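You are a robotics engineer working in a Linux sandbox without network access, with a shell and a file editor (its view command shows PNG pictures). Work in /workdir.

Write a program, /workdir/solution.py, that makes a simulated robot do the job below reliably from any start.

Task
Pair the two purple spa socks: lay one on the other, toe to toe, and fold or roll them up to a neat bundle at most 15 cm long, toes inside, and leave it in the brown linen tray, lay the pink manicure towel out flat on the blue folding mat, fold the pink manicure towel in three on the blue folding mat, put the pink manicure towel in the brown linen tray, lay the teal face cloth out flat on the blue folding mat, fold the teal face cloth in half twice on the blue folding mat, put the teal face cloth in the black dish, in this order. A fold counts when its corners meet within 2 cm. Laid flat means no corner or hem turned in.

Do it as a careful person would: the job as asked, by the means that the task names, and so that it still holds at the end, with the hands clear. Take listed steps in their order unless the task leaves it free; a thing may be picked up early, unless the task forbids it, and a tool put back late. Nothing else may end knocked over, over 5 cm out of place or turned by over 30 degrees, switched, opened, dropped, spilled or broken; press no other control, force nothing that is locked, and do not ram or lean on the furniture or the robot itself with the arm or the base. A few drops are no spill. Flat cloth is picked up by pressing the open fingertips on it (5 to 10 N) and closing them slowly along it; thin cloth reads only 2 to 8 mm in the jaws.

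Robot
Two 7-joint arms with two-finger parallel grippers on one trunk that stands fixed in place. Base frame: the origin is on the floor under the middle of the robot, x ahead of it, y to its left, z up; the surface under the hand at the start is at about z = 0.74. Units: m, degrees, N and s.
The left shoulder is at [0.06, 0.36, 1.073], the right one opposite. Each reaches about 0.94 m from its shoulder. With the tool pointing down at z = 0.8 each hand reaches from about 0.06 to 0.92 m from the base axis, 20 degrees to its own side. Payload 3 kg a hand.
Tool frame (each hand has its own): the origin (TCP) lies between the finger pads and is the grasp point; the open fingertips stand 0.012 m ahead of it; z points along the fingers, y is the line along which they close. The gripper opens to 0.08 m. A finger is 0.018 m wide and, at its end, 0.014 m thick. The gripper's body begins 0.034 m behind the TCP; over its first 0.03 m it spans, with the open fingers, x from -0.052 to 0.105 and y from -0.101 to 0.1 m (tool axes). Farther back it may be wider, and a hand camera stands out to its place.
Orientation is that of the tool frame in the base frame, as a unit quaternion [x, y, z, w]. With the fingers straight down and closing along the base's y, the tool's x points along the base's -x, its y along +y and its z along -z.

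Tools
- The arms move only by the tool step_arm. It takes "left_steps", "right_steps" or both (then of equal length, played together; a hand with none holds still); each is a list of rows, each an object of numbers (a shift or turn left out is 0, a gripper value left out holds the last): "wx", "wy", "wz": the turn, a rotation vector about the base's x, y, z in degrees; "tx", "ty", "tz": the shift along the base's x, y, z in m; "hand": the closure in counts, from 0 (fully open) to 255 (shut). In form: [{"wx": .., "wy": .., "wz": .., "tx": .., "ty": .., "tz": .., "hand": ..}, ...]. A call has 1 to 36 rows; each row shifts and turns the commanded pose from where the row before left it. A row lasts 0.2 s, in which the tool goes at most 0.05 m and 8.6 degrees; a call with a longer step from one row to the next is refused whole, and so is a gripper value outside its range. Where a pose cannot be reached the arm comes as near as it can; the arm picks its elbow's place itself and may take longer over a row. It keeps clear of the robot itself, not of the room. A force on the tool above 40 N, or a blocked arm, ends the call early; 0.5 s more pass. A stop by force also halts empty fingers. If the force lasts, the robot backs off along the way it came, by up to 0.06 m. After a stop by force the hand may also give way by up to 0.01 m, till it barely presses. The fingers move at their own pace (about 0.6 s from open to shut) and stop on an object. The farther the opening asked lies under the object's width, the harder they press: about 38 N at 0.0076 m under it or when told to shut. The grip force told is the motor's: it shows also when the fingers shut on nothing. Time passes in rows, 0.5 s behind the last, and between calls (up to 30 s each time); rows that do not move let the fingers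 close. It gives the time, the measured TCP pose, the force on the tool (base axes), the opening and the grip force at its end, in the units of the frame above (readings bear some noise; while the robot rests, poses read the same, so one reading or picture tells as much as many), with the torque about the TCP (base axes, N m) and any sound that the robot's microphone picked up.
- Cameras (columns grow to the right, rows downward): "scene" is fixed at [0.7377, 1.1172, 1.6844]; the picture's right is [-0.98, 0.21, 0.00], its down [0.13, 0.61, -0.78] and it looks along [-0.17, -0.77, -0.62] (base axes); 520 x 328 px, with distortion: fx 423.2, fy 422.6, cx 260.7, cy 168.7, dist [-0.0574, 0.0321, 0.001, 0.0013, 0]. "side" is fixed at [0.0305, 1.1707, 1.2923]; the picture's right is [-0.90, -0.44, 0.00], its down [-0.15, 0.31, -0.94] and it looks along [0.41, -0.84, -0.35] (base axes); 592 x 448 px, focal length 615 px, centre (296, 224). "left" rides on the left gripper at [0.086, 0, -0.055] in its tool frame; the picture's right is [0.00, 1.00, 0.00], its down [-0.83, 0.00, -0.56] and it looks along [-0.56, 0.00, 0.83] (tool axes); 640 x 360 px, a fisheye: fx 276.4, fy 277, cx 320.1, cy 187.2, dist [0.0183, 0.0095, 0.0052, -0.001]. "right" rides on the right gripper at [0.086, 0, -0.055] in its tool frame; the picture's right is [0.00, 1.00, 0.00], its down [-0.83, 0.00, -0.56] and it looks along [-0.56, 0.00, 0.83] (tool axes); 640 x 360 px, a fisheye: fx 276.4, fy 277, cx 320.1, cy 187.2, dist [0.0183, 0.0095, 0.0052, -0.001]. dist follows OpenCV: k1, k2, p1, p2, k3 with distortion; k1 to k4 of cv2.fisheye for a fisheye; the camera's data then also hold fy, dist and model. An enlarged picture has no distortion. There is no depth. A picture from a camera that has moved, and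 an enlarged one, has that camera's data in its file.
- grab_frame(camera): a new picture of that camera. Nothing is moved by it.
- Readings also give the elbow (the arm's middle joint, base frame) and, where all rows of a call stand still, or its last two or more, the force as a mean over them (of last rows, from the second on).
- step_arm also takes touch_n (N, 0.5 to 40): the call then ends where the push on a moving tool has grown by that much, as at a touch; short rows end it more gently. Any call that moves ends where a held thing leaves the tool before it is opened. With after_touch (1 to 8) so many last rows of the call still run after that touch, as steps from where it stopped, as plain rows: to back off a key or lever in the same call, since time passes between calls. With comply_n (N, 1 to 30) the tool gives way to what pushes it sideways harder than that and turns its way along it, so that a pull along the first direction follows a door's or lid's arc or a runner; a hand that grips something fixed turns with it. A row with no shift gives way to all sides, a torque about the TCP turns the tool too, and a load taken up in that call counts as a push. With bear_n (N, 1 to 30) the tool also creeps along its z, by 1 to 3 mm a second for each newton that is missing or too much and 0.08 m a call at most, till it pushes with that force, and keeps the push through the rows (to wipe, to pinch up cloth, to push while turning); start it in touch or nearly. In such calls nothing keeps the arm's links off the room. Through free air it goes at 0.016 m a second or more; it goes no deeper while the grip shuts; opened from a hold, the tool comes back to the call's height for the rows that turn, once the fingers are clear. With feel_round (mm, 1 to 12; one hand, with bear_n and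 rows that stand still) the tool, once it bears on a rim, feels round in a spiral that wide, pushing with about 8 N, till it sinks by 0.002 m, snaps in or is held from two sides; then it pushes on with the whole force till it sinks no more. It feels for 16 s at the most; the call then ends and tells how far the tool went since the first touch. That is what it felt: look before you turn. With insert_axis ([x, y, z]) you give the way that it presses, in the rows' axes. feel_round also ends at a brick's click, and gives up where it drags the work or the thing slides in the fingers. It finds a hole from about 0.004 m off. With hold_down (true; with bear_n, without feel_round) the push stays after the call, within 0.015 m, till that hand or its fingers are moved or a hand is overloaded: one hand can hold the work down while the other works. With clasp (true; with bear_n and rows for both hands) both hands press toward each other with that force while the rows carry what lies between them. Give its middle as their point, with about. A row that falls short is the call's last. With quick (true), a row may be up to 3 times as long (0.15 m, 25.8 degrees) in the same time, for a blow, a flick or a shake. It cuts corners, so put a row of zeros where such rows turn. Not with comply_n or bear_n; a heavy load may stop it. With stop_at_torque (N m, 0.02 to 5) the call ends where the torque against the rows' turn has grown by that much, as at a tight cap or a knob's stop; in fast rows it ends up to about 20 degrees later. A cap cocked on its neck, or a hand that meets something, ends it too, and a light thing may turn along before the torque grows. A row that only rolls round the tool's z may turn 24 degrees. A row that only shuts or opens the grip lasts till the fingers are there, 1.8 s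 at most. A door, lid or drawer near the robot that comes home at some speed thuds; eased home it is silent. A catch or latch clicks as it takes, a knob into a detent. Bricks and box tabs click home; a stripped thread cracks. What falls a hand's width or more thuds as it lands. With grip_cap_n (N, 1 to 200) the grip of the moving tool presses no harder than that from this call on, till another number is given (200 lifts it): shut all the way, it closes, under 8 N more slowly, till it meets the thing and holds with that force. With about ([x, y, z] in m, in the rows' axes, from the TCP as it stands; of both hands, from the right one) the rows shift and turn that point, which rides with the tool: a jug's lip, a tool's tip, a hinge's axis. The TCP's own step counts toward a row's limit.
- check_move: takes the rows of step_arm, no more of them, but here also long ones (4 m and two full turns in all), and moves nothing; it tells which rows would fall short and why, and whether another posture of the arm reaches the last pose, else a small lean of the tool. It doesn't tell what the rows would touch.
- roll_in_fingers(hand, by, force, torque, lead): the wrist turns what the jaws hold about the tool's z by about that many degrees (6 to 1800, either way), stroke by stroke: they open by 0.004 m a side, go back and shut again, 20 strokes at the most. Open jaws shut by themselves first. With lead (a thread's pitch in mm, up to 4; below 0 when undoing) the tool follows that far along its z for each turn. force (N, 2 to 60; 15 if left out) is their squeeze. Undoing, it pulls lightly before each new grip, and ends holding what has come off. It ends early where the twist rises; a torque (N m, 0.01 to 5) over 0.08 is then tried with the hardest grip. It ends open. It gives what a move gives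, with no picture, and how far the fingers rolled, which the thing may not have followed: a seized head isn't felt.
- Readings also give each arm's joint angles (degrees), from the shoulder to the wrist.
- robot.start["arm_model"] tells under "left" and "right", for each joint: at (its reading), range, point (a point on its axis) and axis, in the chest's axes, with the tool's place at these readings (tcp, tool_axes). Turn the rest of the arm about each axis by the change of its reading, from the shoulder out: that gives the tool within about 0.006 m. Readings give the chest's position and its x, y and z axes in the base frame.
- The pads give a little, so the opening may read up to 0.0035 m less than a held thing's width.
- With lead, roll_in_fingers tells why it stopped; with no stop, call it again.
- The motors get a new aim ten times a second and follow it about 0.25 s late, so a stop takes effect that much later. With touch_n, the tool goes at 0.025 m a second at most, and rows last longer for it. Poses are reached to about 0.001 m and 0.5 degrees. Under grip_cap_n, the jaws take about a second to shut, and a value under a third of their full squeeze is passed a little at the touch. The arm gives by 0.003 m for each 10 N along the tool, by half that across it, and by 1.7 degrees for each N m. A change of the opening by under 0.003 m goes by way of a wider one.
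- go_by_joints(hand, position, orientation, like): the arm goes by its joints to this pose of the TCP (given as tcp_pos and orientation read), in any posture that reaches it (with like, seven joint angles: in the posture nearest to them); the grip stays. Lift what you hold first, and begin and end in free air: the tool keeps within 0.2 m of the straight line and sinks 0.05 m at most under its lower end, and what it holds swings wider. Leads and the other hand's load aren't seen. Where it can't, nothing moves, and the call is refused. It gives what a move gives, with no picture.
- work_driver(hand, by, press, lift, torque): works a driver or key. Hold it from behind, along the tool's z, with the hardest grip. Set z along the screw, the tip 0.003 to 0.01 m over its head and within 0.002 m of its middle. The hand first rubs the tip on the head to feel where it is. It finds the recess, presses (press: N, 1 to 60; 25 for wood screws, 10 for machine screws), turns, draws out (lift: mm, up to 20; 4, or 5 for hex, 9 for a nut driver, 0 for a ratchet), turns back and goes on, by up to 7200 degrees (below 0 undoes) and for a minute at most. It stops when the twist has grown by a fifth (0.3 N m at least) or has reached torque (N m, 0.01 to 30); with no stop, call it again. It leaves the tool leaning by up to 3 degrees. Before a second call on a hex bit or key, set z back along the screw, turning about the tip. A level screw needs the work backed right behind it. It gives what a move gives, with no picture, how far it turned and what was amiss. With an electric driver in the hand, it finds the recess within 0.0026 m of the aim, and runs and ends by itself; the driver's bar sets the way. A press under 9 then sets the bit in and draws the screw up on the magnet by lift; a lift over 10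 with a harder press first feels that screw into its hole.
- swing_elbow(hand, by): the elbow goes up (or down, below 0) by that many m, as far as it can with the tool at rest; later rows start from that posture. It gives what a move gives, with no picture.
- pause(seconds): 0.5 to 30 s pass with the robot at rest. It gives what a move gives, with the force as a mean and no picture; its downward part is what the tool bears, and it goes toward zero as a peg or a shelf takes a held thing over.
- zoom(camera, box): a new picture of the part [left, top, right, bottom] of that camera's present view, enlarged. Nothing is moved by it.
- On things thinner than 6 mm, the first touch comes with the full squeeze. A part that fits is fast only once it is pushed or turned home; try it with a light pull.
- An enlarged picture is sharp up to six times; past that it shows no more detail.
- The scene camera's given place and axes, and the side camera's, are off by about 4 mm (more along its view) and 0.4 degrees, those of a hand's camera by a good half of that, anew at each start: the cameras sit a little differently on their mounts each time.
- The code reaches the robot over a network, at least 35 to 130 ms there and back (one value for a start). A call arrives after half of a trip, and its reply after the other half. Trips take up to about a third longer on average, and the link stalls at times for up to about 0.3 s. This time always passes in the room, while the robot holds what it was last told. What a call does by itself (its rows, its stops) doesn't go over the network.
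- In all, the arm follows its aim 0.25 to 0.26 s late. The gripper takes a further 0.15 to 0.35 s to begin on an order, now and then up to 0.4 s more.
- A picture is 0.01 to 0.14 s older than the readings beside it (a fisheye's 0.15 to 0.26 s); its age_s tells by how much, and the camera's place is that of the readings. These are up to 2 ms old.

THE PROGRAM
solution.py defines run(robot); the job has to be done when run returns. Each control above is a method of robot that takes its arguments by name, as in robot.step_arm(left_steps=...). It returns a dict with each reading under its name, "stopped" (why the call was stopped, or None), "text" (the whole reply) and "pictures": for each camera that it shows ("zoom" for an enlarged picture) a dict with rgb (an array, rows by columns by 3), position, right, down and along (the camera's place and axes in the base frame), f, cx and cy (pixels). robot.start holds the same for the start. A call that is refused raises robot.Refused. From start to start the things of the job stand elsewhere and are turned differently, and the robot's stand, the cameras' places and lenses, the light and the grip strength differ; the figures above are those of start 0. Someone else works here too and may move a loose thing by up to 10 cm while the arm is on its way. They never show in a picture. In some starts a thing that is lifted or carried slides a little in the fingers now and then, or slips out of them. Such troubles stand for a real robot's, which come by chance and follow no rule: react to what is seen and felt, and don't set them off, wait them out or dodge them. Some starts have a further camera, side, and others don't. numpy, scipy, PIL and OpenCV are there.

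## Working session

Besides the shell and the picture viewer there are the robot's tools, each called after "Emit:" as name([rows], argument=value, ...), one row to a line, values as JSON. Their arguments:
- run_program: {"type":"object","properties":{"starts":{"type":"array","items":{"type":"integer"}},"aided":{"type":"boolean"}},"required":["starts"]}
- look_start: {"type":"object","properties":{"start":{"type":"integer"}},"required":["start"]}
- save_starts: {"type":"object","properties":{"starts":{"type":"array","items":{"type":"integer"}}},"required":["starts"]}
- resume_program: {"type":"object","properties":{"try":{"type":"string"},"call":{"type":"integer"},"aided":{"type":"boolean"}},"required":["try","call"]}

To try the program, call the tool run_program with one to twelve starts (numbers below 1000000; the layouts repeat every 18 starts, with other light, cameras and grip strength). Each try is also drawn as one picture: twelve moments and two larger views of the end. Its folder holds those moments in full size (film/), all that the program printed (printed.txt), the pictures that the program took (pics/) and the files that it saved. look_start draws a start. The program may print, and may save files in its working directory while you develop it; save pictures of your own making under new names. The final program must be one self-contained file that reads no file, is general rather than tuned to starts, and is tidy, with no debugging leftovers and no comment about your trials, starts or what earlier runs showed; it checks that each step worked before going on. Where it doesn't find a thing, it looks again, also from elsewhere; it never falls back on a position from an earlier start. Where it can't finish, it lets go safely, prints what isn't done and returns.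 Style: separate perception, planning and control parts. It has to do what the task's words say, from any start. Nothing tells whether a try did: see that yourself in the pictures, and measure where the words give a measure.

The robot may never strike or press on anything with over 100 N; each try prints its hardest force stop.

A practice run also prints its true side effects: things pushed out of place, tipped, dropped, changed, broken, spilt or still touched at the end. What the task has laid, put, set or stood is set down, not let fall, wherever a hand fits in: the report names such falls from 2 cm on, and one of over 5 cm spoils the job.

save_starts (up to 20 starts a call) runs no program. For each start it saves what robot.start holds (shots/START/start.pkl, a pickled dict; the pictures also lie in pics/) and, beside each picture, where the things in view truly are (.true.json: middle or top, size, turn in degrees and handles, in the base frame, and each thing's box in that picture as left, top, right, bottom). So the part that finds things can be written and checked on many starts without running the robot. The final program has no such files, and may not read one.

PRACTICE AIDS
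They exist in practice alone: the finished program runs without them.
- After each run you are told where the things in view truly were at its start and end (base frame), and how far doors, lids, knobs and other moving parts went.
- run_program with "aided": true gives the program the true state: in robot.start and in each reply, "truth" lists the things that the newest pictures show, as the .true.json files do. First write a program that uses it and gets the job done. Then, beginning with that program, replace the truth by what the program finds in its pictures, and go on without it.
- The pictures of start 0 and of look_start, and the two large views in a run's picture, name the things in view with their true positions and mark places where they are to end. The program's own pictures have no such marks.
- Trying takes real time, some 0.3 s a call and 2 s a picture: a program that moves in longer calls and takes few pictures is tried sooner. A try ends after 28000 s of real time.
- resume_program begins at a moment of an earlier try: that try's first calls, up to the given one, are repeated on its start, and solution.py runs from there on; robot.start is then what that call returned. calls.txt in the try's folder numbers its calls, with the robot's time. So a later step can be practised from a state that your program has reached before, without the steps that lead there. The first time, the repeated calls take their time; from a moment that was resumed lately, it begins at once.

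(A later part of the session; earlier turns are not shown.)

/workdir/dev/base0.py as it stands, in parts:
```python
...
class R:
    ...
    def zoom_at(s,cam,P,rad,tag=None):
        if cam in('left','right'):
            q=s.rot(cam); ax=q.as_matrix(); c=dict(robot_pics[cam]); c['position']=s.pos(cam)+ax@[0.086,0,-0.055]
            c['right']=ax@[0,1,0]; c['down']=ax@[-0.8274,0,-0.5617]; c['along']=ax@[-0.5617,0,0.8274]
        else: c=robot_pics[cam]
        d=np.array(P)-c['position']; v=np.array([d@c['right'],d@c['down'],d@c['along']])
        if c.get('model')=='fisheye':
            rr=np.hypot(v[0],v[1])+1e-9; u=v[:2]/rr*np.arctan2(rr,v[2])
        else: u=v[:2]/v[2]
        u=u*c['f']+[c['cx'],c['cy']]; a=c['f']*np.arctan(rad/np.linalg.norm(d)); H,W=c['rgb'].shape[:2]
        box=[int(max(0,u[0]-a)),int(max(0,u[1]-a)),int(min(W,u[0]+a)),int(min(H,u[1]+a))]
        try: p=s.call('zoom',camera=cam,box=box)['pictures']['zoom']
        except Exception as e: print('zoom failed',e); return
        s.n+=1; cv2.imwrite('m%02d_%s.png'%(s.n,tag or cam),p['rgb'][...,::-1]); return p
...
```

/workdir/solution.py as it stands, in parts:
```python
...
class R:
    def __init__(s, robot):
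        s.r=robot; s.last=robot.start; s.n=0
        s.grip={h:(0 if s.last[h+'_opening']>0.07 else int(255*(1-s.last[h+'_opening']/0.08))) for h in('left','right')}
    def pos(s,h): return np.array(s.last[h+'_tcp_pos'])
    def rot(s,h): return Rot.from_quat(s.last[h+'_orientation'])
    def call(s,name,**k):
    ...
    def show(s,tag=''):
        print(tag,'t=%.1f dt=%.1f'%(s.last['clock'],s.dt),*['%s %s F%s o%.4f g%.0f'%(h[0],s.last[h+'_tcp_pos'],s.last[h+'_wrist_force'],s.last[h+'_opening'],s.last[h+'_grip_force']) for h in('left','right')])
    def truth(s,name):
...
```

View /workdir/v/a.png

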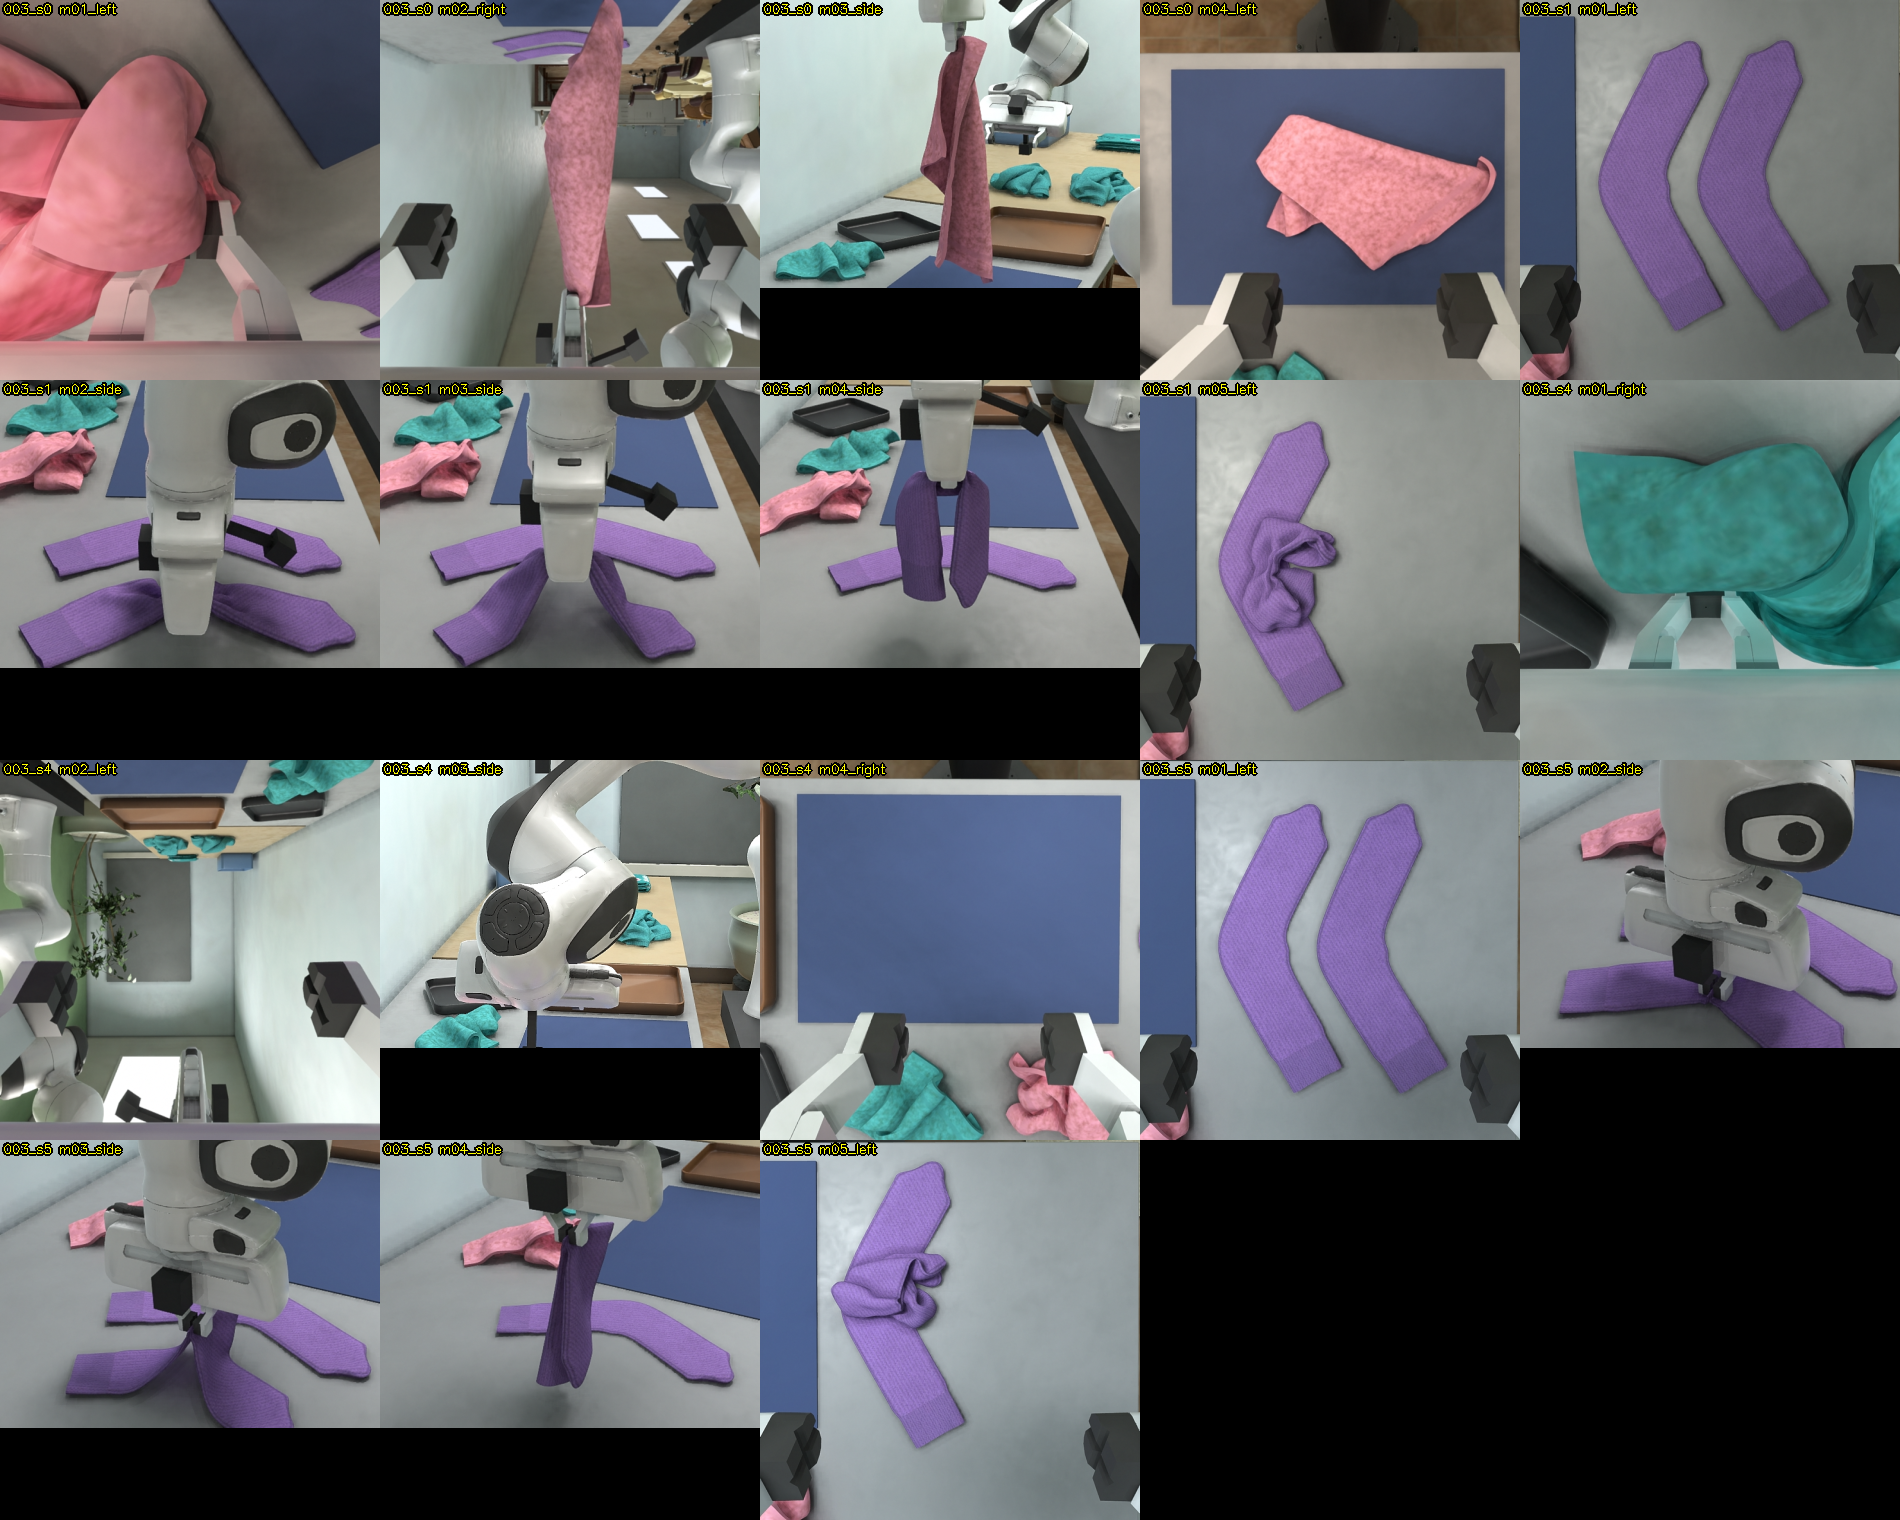

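```bash
cd /workdir/dev && which gcc cc g++; cat > cam.py <<'EOF'
import numpy as np, cv2
def project(pic,P):
    d=P-pic['position']; x,y,z=d@pic['right'],d@pic['down'],d@pic['along']
    k=pic.get('dist')
    if pic.get('model')=='fisheye':
        r=np.hypot(x,y)+1e-9; t=np.arctan2(r,z); t2=t*t
        s=t*(1+t2*(k[0]+t2*(k[1]+t2*(k[2]+t2*k[3]))))/r; u,v=x*s,y*s
    else:
        u,v=x/z,y/z
        if k is not None:
            r2=u*u+v*v; s=1+r2*(k[0]+r2*(k[1]+r2*k[4]))
            u,v=u*s+2*k[2]*u*v+k[3]*(r2+2*u*u),v*s+k[2]*(r2+2*v*v)+2*k[3]*u*v
    return u*pic['f']+pic['cx'],v*pic.get('fy',pic['f'])+pic['cy']
EOF
python3 - <<'EOF'
import pickle,json,numpy as np,cv2
from cam import *
ims=[]
for s in range(18):
    d=pickle.load(open(f'../shots/{s}/start.pkl','rb'))
    seen={}
    for c in ['left','right','scene','side']:
        for t in json.load(open(f'../shots/{s}/pics/000_{c}.true.json'))['things']: seen[t['name']]=t
    out=[]
    for c,names in (('left',['purple spa sock','pink manicure towel','teal face cloth','blue folding mat','T']),('right',['teal face cloth','blue folding mat','brown linen tray','black dish','T'])):
        pic=d['pictures'][c]; hsv=cv2.cvtColor(cv2.blur(pic['rgb'],(5,5)).astype(np.float32)/255,cv2.COLOR_RGB2HSV)
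        m=np.array(seen['blue folding mat']['top'])
        for n in names:
            if n=='T': P=m+([0.22,0.31,0] if c=='left' else [0.17,-0.255,0])
            elif n not in seen: out.append(' '*13); continue
            else: P=np.array(seen[n].get('centre',seen[n].get('top')))
            if 'mat' in n or 'tray' in n: P=P+[0.1,0,0]
            u,v=project(pic,P)
            if not(0<=u<640 and 0<=v<360): out.append(' '*13); continue
            h=hsv[int(v),int(u)]; out.append('%s %3d %.2f %.2f'%(n[:2],h[0],h[1],h[2]))
    print(s,'|'.join(o.replace('0.','.') for o in out))
    if s in(0,3,8,13):
        X,Y=np.mgrid[0.1:1.1:0.0025,-0.9:0.8:0.0025]; P=np.dstack([X,Y,0*X+0.74]); o=[]
        for c in('right','left'):
            u,v=project(d['pictures'][c],P); o.append(cv2.remap(d['pictures'][c]['rgb'],u.astype('f4'),v.astype('f4'),1))
        im=np.where((Y<0)[...,None],o[0],o[1]).copy()
        for x in range(0,400,40): im[x,::6]=255
        for y in range(0,680,40): im[::6,y]=255
        ims.append(im)
cv2.imwrite('../v/a.png',np.vstack([np.hstack(ims[:2]),np.hstack(ims[2:])])[...,::-1])
EOF
```

```text
0 pu 283 .34 .57|pi 354 .39 .96|te 170 .54 .50|bl 224 .34 .44|T  39 .11 .55|te 174 .60 .47|bl 221 .42 .48|br  25 .37 .62|bl 210 .07 .24|T 139 .04 .53
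1 pu 269 .36 .60|pi 349 .33 .91|te 175 .58 .44|bl 221 .42 .46|T 120 .04 .49|te 176 .62 .36|bl 220 .45 .48|br  25 .34 .51|bl 200 .12 .20|T 193 .06 .58
2 pu 273 .34 .47|pi 355 .33 .84|te 170 .59 .47|bl 218 .37 .38|T  78 .08 .48|te 168 .52 .64|bl 219 .36 .44|br  27 .51 .51|bl  75 .07 .24|T  64 .08 .62
3 pu 268 .37 .57|pi 341 .28 .80|te 176 .60 .46|bl 222 .44 .45|T 164 .03 .49|te 176 .59 .49|bl 220 .44 .56|br  26 .38 .57|bl 205 .10 .27|T 179 .05 .56
4 pu 272 .36 .72|pi 350 .29 1.00|te 174 .58 .50|bl 221 .41 .52|T  90 .04 .56|te 176 .53 .73|bl 221 .42 .62|br  26 .36 .71|bl 192 .06 .31|T 149 .03 .69
5              |pi 338 .30 .91|te 179 .58 .50|bl 221 .47 .47|T 195 .09 .53|te 182 .56 .63|bl 222 .48 .49|br  22 .35 .48|bl 210 .16 .24|T 204 .10 .57
6 pu 265 .38 .59|pi 346 .32 .83|te 176 .62 .41|bl 219 .45 .43|T 162 .06 .47|te 174 .61 .39|bl 220 .42 .44|br  25 .34 .51|bl 179 .04 .20|T 143 .04 .49
7 pu 276 .35 .48|pi 354 .38 .83|te 171 .58 .39|bl 221 .36 .42|T  47 .08 .52|te 171 .56 .42|bl 219 .39 .41|br  26 .38 .45|bl 149 .05 .16|T  85 .06 .47
8 pu 272 .36 .74|pi 346 .25 1.00|te 174 .56 .61|bl 221 .40 .58|T  84 .03 .66|te 174 .59 .44|bl 220 .42 .47|br  25 .36 .56|bl 195 .07 .23|T 143 .04 .49
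9 pu 271 .36 .54|pi 350 .32 .88|te 173 .61 .35|bl 219 .41 .39|T  84 .04 .44|te 171 .59 .44|bl 220 .40 .45|br  25 .41 .62|bl 120 .03 .25|T  80 .04 .58
10 pu 267 .38 .62|pi 351 .37 .95|te 176 .59 .45|bl 222 .41 .48|T 149 .03 .46|te 174 .62 .36|bl 219 .43 .42|br  26 .34 .52|bl 179 .06 .20|T 134 .04 .37
11 pu 253 .42 .65|pi 332 .28 .84|te 183 .66 .46|bl 219 .52 .46|T 197 .18 .53|te 181 .62 .49|bl 219 .50 .46|br  25 .34 .51|bl 201 .18 .24|T 196 .14 .52
12 pu 266 .37 .57|pi 345 .33 .83|te 176 .61 .46|bl 221 .44 .48|T 169 .05 .49|te 178 .59 .51|bl 220 .46 .55|br  26 .31 .59|bl 195 .12 .26|T 185 .08 .58
13              |pi 346 .31 .89|te 176 .59 .45|bl 220 .43 .42|T 155 .04 .47|te 174 .59 .44|bl 220 .42 .40|br  26 .46 .52|bl 159 .06 .20|T 120 .04 .54
14              |pi 357 .35 .75|te 168 .60 .41|bl 217 .38 .38|T  81 .10 .43|te 169 .63 .36|bl 219 .39 .44|br  27 .43 .48|bl 120 .04 .22|T  90 .06 .49
15 pu 268 .37 .61|pi 345 .35 .91|te 177 .56 .51|bl 223 .43 .50|T 179 .04 .45|te 175 .59 .45|bl 223 .42 .56|br  23 .41 .60|bl 200 .05 .25|T  90 .01 .64
16              |pi 346 .34 .79|te 175 .59 .44|bl 221 .43 .45|T 164 .03 .46|te 176 .62 .35|bl 222 .43 .43|br  23 .32 .48|bl 195 .08 .19|T 179 .03 .43
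17 pu 270 .34 .65|pi 352 .30 .95|te 173 .59 .53|bl 220 .41 .49|T 111 .05 .54|te 169 .52 .67|bl 222 .36 .52|br  26 .45 .67|bl  59 .04 .29|T  53 .07 .58which: no gcc in (/usr/local/sbin:/usr/local/bin:/usr/sbin:/usr/bin:/sbin:/bin)
which: no cc in (/usr/local/sbin:/usr/local/bin:/usr/sbin:/usr/bin:/sbin:/bin)
which: no g++ in (/usr/local/sbin:/usr/local/bin:/usr/sbin:/usr/bin:/sbin:/bin)
```

View /workdir/v/a.png

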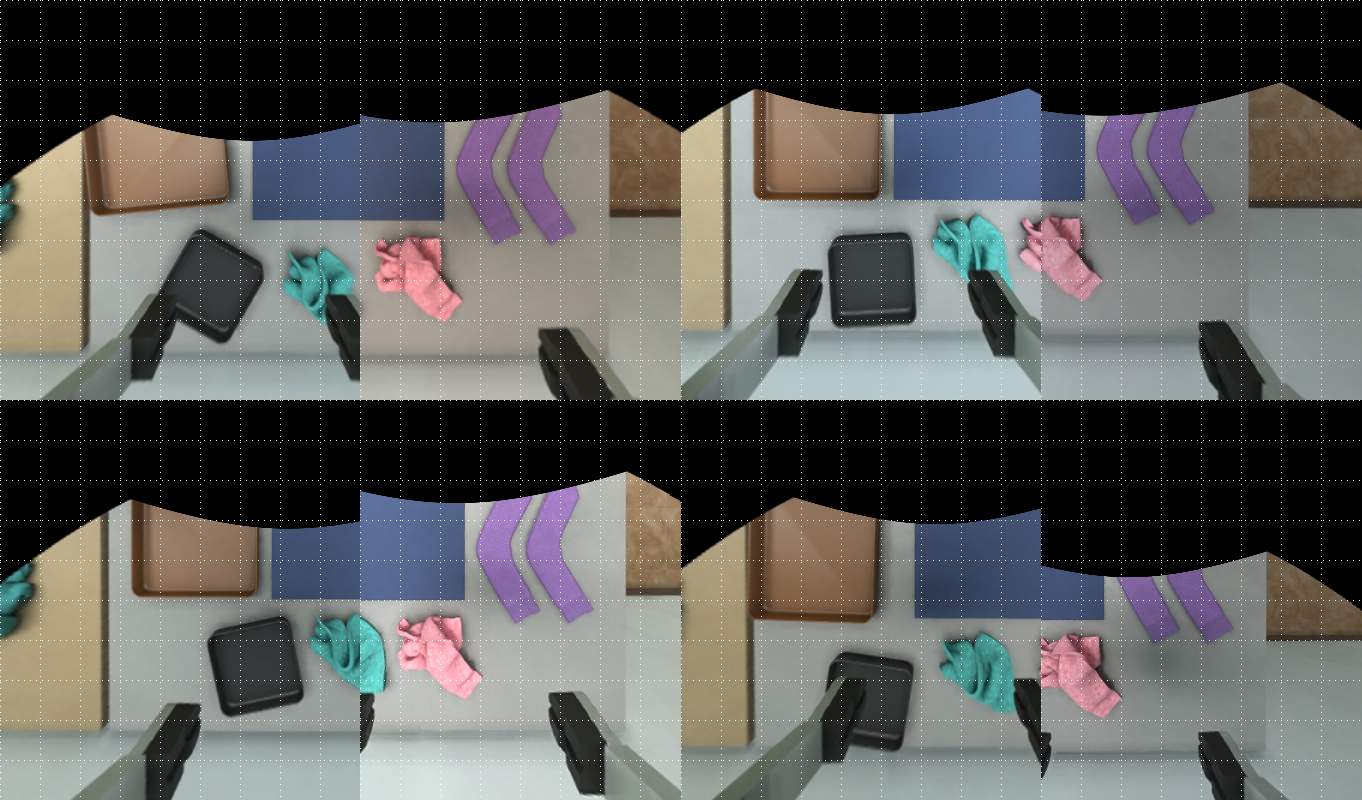

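```bash
cd /workdir/dev && cat > p0_head.py <<'EOF'
"""Pairs and bundles two socks, and flattens, folds and stows a towel and a face cloth.

The file has four parts: perception (pictures to shapes on the table), planning (shapes to
grips and paths), control (grips and paths to robot calls) and the job that ties them together.
Lengths are in metres and angles in degrees, in the base frame.
"""
from dataclasses import dataclass, replace

import cv2
import numpy as np
from scipy.spatial.transform import Rotation

cv2.setNumThreads(1)

HANDS = ("left", "right")
SIDE = {"left": 1.0, "right": -1.0}
OTHER = {"left": "right", "right": "left"}
SHOULDER = {"left": np.array([0.06, 0.36, 1.073]), "right": np.array([0.06, -0.36, 1.073])}
TABLE_Z = 0.74
MAT_Z = 0.743
FINGERTIP = 0.012           # how far the fingertips stand ahead of the TCP
FULL_OPENING = 0.08
CAMERA_IN_TOOL = np.array([0.086, 0.0, -0.055])
CAMERA_AXES_IN_TOOL = np.array([[0.0, 1.0, 0.0], [-0.8274, 0.0, -0.5617], [-0.5617, 0.0, 0.8274]])


def unit(v):
    v = np.asarray(v, float)
    return v / (np.linalg.norm(v) + 1e-12)


def dist(a, b):
    return float(np.linalg.norm(np.asarray(a, float) - np.asarray(b, float)))


def heading(v):
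    return float(np.degrees(np.arctan2(v[1], v[0])))


def direction(angle):
    return np.array([np.cos(np.radians(angle)), np.sin(np.radians(angle))])


def perp(v):
    return np.array([-v[1], v[0]])


def cross(a, b):
    return a[..., 0] * b[..., 1] - a[..., 1] * b[..., 0]


def wrap(angle, middle=0.0, period=360.0):
    return (angle - middle + period / 2) % period - period / 2 + middle


def at(xy, z):
    return np.array([xy[0], xy[1], z], float)


EOF
cat > p1_perception.py <<'EOF'
# ======================================================================== perception

# Hue range, least saturation and least brightness of each coloured thing.
COLOURS = {
    "purple": (243, 305, 0.18, 0.10),
    "pink": (312, 372, 0.14, 0.20),
    "teal": (155, 196, 0.36, 0.08),
    "blue": (208, 236, 0.27, 0.12),
    "brown": (13, 33, 0.24, 0.12),
}


def project(picture, points):
    """Pixel columns and rows at which a picture shows base-frame points."""
    d = points - picture["position"]
    x, y, z = d @ picture["right"], d @ picture["down"], d @ picture["along"]
    k = picture.get("dist")
    if picture.get("model") == "fisheye":
        r = np.hypot(x, y) + 1e-9
        t = np.arctan2(r, z)
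        t2 = t * t
        scale = t * (1 + t2 * (k[0] + t2 * (k[1] + t2 * (k[2] + t2 * k[3])))) / r
        u, v = x * scale, y * scale
    else:
        z = np.maximum(z, 1e-3)
        u, v = x / z, y / z
        if k is not None:
            r2 = u * u + v * v
            scale = 1 + r2 * (k[0] + r2 * (k[1] + r2 * k[4]))
            u, v = (u * scale + 2 * k[2] * u * v + k[3] * (r2 + 2 * u * u),
                    v * scale + k[2] * (r2 + 2 * v * v) + 2 * k[3] * u * v)
    return u * picture["f"] + picture["cx"], v * picture.get("fy", picture["f"]) + picture["cy"]


def clear_of_fingers(picture, points):
    """Which points a hand camera sees past its own open fingers."""
    d = points - picture["position"]
    x, y, z = d @ picture["right"], d @ picture["down"], d @ picture["along"]
    return (z > 0.3 * np.abs(x)) & ((y < 0.24 * z) | ((np.abs(x) < 0.3 * z) & (y < 0.6 * z)))


class Grid:
    """A map of part of the table: rows run along x and columns along y."""

    def __init__(self, middle, half, cell):
        self.cell = cell
        self.origin = np.asarray(middle, float)[:2] - half
        self.shape = tuple(int(n) for n in np.round(2 * np.ones(2) * half / cell))

    def points(self, z):
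        rows, cols = np.indices(self.shape, dtype=np.float32)
        return np.dstack([self.origin[0] + rows * self.cell, self.origin[1] + cols * self.cell, z + 0 * rows])

    def to_world(self, col_row):
        return np.asarray(col_row, float)[..., ::-1] * self.cell + self.origin

    def to_cell(self, xy):
        return ((np.asarray(xy, float) - self.origin) / self.cell)[..., ::-1]

    def sample(self, layer, xy):
        cells = np.round(self.to_cell(xy)).astype(int)
        return layer[np.clip(cells[..., 1], 0, self.shape[0] - 1), np.clip(cells[..., 0], 0, self.shape[1] - 1)]


def rectify(picture, grid, z, on_hand=True):
    """The picture laid onto the grid at height z, and the cells that it shows."""
    points = grid.points(z)
    u, v = project(picture, points)
    rows, cols = picture["rgb"].shape[:2]
    seen = (u >= 0) & (u <= cols - 1) & (v >= 0) & (v <= rows - 1)
    if on_hand:
        seen &= clear_of_fingers(picture, points)
    rgb = cv2.remap(picture["rgb"], u.astype(np.float32), v.astype(np.float32), cv2.INTER_LINEAR)
    return rgb, seen


def colour_mask(rgb, colour):
    hue, sat, val = cv2.split(cv2.cvtColor(cv2.GaussianBlur(rgb, (3, 3), 0).astype(np.float32) / 255,
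                                           cv2.COLOR_RGB2HSV))
    low, high, least_sat, least_val = COLOURS[colour]
    return ((hue - low) % 360 <= high - low) & (sat >= least_sat) & (val >= least_val)


def disc(radius):
    return cv2.getStructuringElement(cv2.MORPH_ELLIPSE, (2 * radius + 1, 2 * radius + 1))


def blobs(mask, grid, least_area):
    """Filled connected parts of a mask, the largest first."""
    mask = cv2.morphologyEx(mask.astype(np.uint8), cv2.MORPH_OPEN, disc(1))
    mask = cv2.morphologyEx(mask, cv2.MORPH_CLOSE, disc(1))
    contours = cv2.findContours(mask, cv2.RETR_EXTERNAL, cv2.CHAIN_APPROX_NONE)[0]
    shapes = [Shape(grid, c) for c in contours if cv2.contourArea(c) * grid.cell ** 2 >= least_area]
    return sorted(shapes, key=lambda shape: -shape.area)


class Shape:
    """The outline of a thing seen from above, with its tightest rectangle."""

    def __init__(self, grid, contour):
        self.grid = grid
        self.mask = cv2.drawContours(np.zeros(grid.shape, np.uint8), [contour], -1, 1, -1)
        moments = cv2.moments(contour)
        self.area = moments["m00"] * grid.cell ** 2
        self.middle = grid.to_world([moments["m10"] / moments["m00"], moments["m01"] / moments["m00"]])
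        outline = grid.to_world(contour[:, 0])
        if cross(outline, np.roll(outline, -1, 0)).sum() < 0:
            outline = outline[::-1]
        self.outline = resample(outline, 0.001)
        self.box = grid.to_world(cv2.boxPoints(cv2.minAreaRect(contour)))
        a, b = self.box[1] - self.box[0], self.box[2] - self.box[1]
        a, b = sorted((a, b), key=lambda side: -np.linalg.norm(side))
        self.length, self.width, self.axis = np.linalg.norm(a), np.linalg.norm(b), unit(a)
        self.centre = self.box.mean(0)


def resample(loop, step):
    """A closed line smoothed a little and cut into equal steps."""
    loop = sum(np.roll(loop, k, 0) for k in (-1, 0, 1)) / 3
    loop = np.vstack([loop, loop[:1]])
    run = np.r_[0, np.cumsum(np.linalg.norm(np.diff(loop, axis=0), axis=1))]
    s = np.arange(0, run[-1], step)
    return np.c_[np.interp(s, run, loop[:, 0]), np.interp(s, run, loop[:, 1])]


EOF
cat > p3_control.py <<'EOF'
# ======================================================================== control

class Arms:
    """Moves the two hands through poses and works their grippers."""

    def __init__(self, robot):
        self.robot = robot
        self.state = dict(robot.start)
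        self.aim = {hand: self.measured(hand) for hand in HANDS}
        self.pose = {hand: Pose.of(*self.aim[hand], hand) for hand in HANDS}

    def measured(self, hand):
        return (np.array(self.state[hand + "_tcp_pos"], float),
                Rotation.from_quat(self.state[hand + "_orientation"]))

    def position(self, hand):
        return self.measured(hand)[0]

    def opening(self, hand):
        return self.state[hand + "_opening"]

    def holds(self, hand):
        return 0.0006 < self.opening(hand) < 0.035

    def _step(self, rows, **options):
        reply = self.robot.step_arm(**{hand + "_steps": r for hand, r in rows.items()}, **options)
        self.state.update(reply)
        if reply["stopped"]: note("stopped:", reply["stopped"])  # DEV
        return not reply["stopped"]

    def _take_aim_from_readings(self, hands):
        for hand in hands:
            position, rotation = self.measured(hand)
            push = max(0.0, self.state[hand + "_wrist_force"][2])
            self.aim[hand] = (position - [0, 0, 0.0003 * push * (push > 2)], rotation)
            self.pose[hand] = replace(self.pose[hand], position=self.aim[hand][0])

    def move(self, paths, speed=0.24, opening=None, **options):
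        """Take each hand through its poses, in step with the other; True if all arrive."""
        paths = {hand: p if isinstance(p, list) else [p] for hand, p in paths.items()}
        poses = interpolate({hand: [self.pose[hand]] + path for hand, path in paths.items()}, speed * ROW_TIME)
        rows = {}
        for hand, track in poses.items():
            position, rotation = self.aim[hand]
            rows[hand] = []
            for pose in track:
                shift = pose.position - position
                turn = (pose.rotation * rotation.inv()).as_rotvec(degrees=True)
                shift *= min(1, 0.0499 / (np.linalg.norm(shift) + 1e-12))
                turn *= min(1, 8.55 / (np.linalg.norm(turn) + 1e-12))
                position, rotation = position + shift, Rotation.from_rotvec(turn, degrees=True) * rotation
                rows[hand].append(dict(zip(("tx", "ty", "tz", "wx", "wy", "wz"), map(float, [*shift, *turn]))))
            if opening is not None:
                rows[hand][0]["hand"] = closure(opening)
            self.aim[hand], self.pose[hand] = (position, rotation), track[-1]
        count = len(next(iter(rows.values())))
        for first in range(0, count, 36):
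            if not self._step({hand: r[first:first + 36] for hand, r in rows.items()}, **options):
                self._resume_where_stopped(paths)
                return False
        if any(dist(self.position(hand), self.aim[hand][0]) > 0.012 for hand in paths):
            note("short", {h: (self.position(h) - self.aim[h][0]).round(3) for h in paths}, self.state["text"][:300])  # DEV
            self._resume_where_stopped(paths)
            return False
        return True

    def _resume_where_stopped(self, hands):
        self._take_aim_from_readings(hands)
        for hand in hands:
            self.pose[hand] = Pose.of(*self.aim[hand], hand)

    def lift(self, hands, by, **options):
        return self.move({hand: self.pose[hand].raised(by) for hand in hands}, **options)

    def set_opening(self, hands, opening, rows=1):
        self._step({hand: [{"hand": closure(o)} for o in np.linspace(self.opening(hand), opening, rows + 1)[1:]]
                    for hand in hands})

    def pinch(self, hands, force=7.0, settle=3, rows=3):
        """Press the open fingertips on the cloth and close them along it."""
        steps = {hand: [{}] * settle + [{"hand": closure(o)} for o in np.linspace(self.opening(hand), 0, rows + 1)[1:]]
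                 for hand in hands}
        self._step(steps, bear_n=force)
        self._take_aim_from_readings(hands)
        note("pinch", {h: (self.position(h).round(4), self.opening(h), self.state[h + "_wrist_force"][2]) for h in hands})  # DEV
        return all(self.holds(hand) for hand in hands)

    def wide_picture(self, camera):
        return self.robot.grab_frame(camera=camera)["pictures"][camera]

    def close_picture(self, hand, points):
        """An enlarged picture from a hand's camera that takes in these points."""
        position, rotation = self.measured(hand)
        axes = rotation.apply(CAMERA_AXES_IN_TOOL)
        lens = dict(self.lenses[hand], position=position + rotation.apply(CAMERA_IN_TOOL),
                    right=axes[0], down=axes[1], along=axes[2])
        u, v = project(lens, points)
        rows, cols = lens["rgb"].shape[:2]
        box = [int(np.clip(u.min(), 0, cols - 40)), int(np.clip(v.min(), 0, rows - 40)),
               int(np.clip(u.max(), 40, cols)), int(np.clip(v.max(), 40, rows))]
        return self.robot.zoom(camera=hand, box=box)["pictures"]["zoom"]


def closure(opening):
    return int(round(255 * np.clip(1 - opening / FULL_OPENING, 0, 1)))


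EOF
cat > p2_planning.py <<'EOF'
# ======================================================================== planning

ROW_TIME = 0.2
YAW_MIDDLE = {"left": -75.0, "right": 75.0}     # the middle of each wrist's range


@dataclass(frozen=True, eq=False)
class Pose:
    """A hand's place. Yaw is where its back faces (the camera is on the opposite side) and
    the jaws close across that; pitch swings the fingers that way and roll to the left of it."""
    position: np.ndarray
    yaw: float = 0.0
    pitch: float = 0.0
    roll: float = 0.0

    @property
    def rotation(self):
        return (Rotation.from_euler("ZYX", [self.yaw, -self.pitch, self.roll], degrees=True)
                * Rotation.from_quat([0, 1, 0, 0]))

    @staticmethod
    def of(position, rotation, hand):
        yaw, pitch, roll = (rotation * Rotation.from_quat([0, 1, 0, 0])).as_euler("ZYX", degrees=True)
        return Pose(position, wrap(yaw, YAW_MIDDLE[hand]), -pitch, roll)

    def raised(self, by):
        return replace(self, position=self.position + [0, 0, by])

    def at_height(self, z):
        return replace(self, position=at(self.position, z))

    def moved_to(self, xy, z=None):
        return replace(self, position=at(xy, self.position[2] if z is None else z))

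    def as_vector(self):
        return np.r_[self.position, self.yaw, self.pitch, self.roll]


def interpolate(paths, step, turn=8.2):
    """Cut the hands' paths into equally many rows that keep to the step limits."""
    count = max(len(path) for path in paths.values())
    ways = {hand: np.array([p.as_vector() for p in path + path[-1:] * (count - len(path))])
            for hand, path in paths.items()}
    effort = np.full(count - 1, 1e-6)
    for way in ways.values():
        legs = np.diff(way, axis=0)
        effort = np.maximum.reduce([effort, np.linalg.norm(legs[:, :3], axis=1) / step,
                                    np.linalg.norm(legs[:, 3:], axis=1) / turn])
    run = np.r_[0, np.cumsum(effort)]
    marks = np.linspace(0, run[-1], int(np.ceil(run[-1])) + 1)[1:]
    return {hand: [Pose(v[:3], *v[3:]) for v in np.array([np.interp(marks, run, column) for column in way.T]).T]
            for hand, way in ways.items()}


def rest_pose(hand):
    return Pose(np.array([0.40, 0.46 * SIDE[hand], 1.08]), -30 * SIDE[hand])


def view_pose(target, height, offset=(0.0, 0.0), yaw=0.0):
    """The pose that holds the camera above a place, with the fingers out of its way."""
    pose = Pose(np.zeros(3), yaw, -24.0)
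    camera = at(np.asarray(target)[:2] + offset, TABLE_Z + height)
    return replace(pose, position=camera - pose.rotation.apply(CAMERA_IN_TOOL))


def yaw_for_closing(hand, closing):
    """The yaw nearest the wrist's middle at which the jaws close along this direction."""
    return wrap(heading(closing) + 90, 0.7 * YAW_MIDDLE[hand], 180)


EOF
cat > devlib.py <<'EOF'
import os, time, pickle, traceback
_D={'n':0,'arms':None,'t0':time.time()}
def note(*a):
    ar=_D['arms']
    with open('log.txt','a') as f:
        print('[%.0f|%.0fs]'%(ar.state['clock'] if ar else 0,time.time()-_D['t0']),*a,file=f)
def keep(tag,rgb):
    _D['n']+=1; cv2.imwrite('m%03d_%s.png'%(_D['n'],tag),np.ascontiguousarray(rgb[...,::-1])); note('pic',_D['n'],tag)
def dump(tag,obj):
    _D['d']=_D.get('d',0)+1
    pickle.dump(obj,open('d%03d_%s.pkl'%(_D['d'],tag),'wb'))
def startno():
    import re
    return int(re.findall(r'start(\d+)',os.getcwd())[-1])
def spy(cam,P,rad,tag=None):
    ar=_D['arms']; P=np.array(P,float)
    if cam in HANDS:
        pts=P+rad*np.vstack([np.eye(3),-np.eye(3)]); keep(tag or cam,ar.close_picture(cam,pts)['rgb']); return
    if cam not in _D: _D[cam]=ar.wide_picture(cam)
    c=_D[cam]; u,v=project(c,P); a=c['f']*rad/dist(P,c['position']); H,W=c['rgb'].shape[:2]
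    try: keep(tag or cam,ar.robot.zoom(camera=cam,box=[int(max(0,u-a)),int(max(0,v-a)),int(min(W,u+a)),int(min(H,v+a))])['pictures']['zoom']['rgb'])
    except Exception as e: note('spy failed',e)
def truth(name):
    return [t for t in (_D['arms'].state.get('truth') or []) if name in t['name']]
np.set_printoptions(precision=4,suppress=True,linewidth=200)
EOF
python3 - <<'EOF'
s=open('p3_control.py').read()
s=s.replace('''        self.pose = {hand: Pose.of(*self.aim[hand], hand) for hand in HANDS}
''','''        self.pose = {hand: Pose.of(*self.aim[hand], hand) for hand in HANDS}
        self.lenses = {hand: robot.start.get("pictures", {}).get(hand) or self.wide_picture(hand) for hand in HANDS}
        _D["arms"] = self  # DEV
''')
open('p3_control.py','w').write(s)
EOF
cat > e3.py <<'EOF'
def stereo(arms,hand,c,half,tag,height=0.42):
    g=Grid(c,np.array(half),0.001); pics=[]
    pts=g.points(MAT_Z)[::40,::40].reshape(-1,3); pts=np.vstack([pts,g.points(MAT_Z)[-1,::40],g.points(MAT_Z)[::40,-1]])
    for o in (0.05,-0.05):
        arms.move({hand:view_pose(c,height,(0,o*SIDE[hand])),OTHER[hand]:rest_pose(OTHER[hand])},opening=0.08)
        pics.append(arms.close_picture(hand,pts))
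    dump(tag,(pics,c,half))
    rgb,seen=rectify(pics[0],g,MAT_Z+0.006); rgb[~seen]//=2; keep(tag,rgb)
    return g,rgb,seen
def tips(shape,k=25):
    o=shape.outline; a=np.roll(o,k,0)-o; b=np.roll(o,-k,0)-o
    ang=np.degrees(np.arctan2(cross(b,a),(a*b).sum(1)))%360
    out=[]
    for i in np.argsort(ang):
        if ang[i]>135: break
        if all(min(abs(i-j),len(o)-abs(i-j))>k for j,_,_ in out): out.append((i,ang[i],unit(unit(a[i])+unit(b[i]))))
    return [(o[i],an,d) for i,an,d in out]
def run(robot):
    arms=Arms(robot); s=startno()
    col,name=(('pink','pink'),('teal','teal'))[s%2]
    hand='left' if col=='pink' else 'right'; sg=SIDE[hand]
    mat=np.array(truth('mat')[0]['top'][:2]); c=np.array(truth(name)[0]['centre'][:2])
    g,rgb,seen=stereo(arms,hand,c-[0.02,0],(0.16,0.17),col+'0',0.34)
    for it in range(3):
        sh=blobs(colour_mask(rgb,col),g,0.004)[0]; T=tips(sh)
        if it==0: p,an,d=min([t for t in T if t[0][0]<c[0]+0.03],key=lambda t:t[1])
        else: p,an,d=min(T,key=lambda t:t[0][1]*sg+t[1]*0.002)
        q=p+d*0.02; yaw=yaw_for_closing(hand,d)
        P=Pose(at(q,0.775),yaw)
        arms.move({hand:[P.at_height(0.9),P]},opening=0.045)
        if not arms.pinch([hand],settle=6):
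            arms.set_opening([hand],0.04); arms.lift([hand],0.1)
            if it==0: g,rgb,seen=stereo(arms,hand,c-[0.02,0],(0.16,0.17),col+'0',0.34); continue
        else:
            L=0.42 if col=='pink' else 0.38
            Y=-90*sg+90*sg
            top=Pose(at(mat+[0,-0.2*sg],0.76+L+0.03),Y)
            arms.move({hand:[arms.pose[hand].at_height(1.05),top]})
            arms.move({hand:[top.moved_to(mat+[0,-0.17*sg],0.74+L-0.06),top.moved_to(mat+[0,0.15*sg],0.79),top.moved_to(mat+[0,0.2*sg],0.763)]},speed=0.2)
            arms.set_opening([hand],0.04); arms.lift([hand],0.08)
        g,rgb,seen=stereo(arms,hand,mat,(0.2,0.28),col+str(it+1))
EOF
cat > build.sh <<'EOF'
#!/bin/bash
cd /workdir/dev; cat p0_head.py devlib.py p1_perception.py p2_planning.py p3_control.py $(ls p4_job.py 2>/dev/null) "$@" > ../solution.py; python3 -m py_compile ../solution.py && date
EOF
chmod +x build.sh; ./build.sh e3.py; (for i in $(seq 40); do sleep 10; free -m | sed -n 2p; done > /tmp/mem.txt 2>&1 &) 
```

```text
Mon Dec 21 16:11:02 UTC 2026
```

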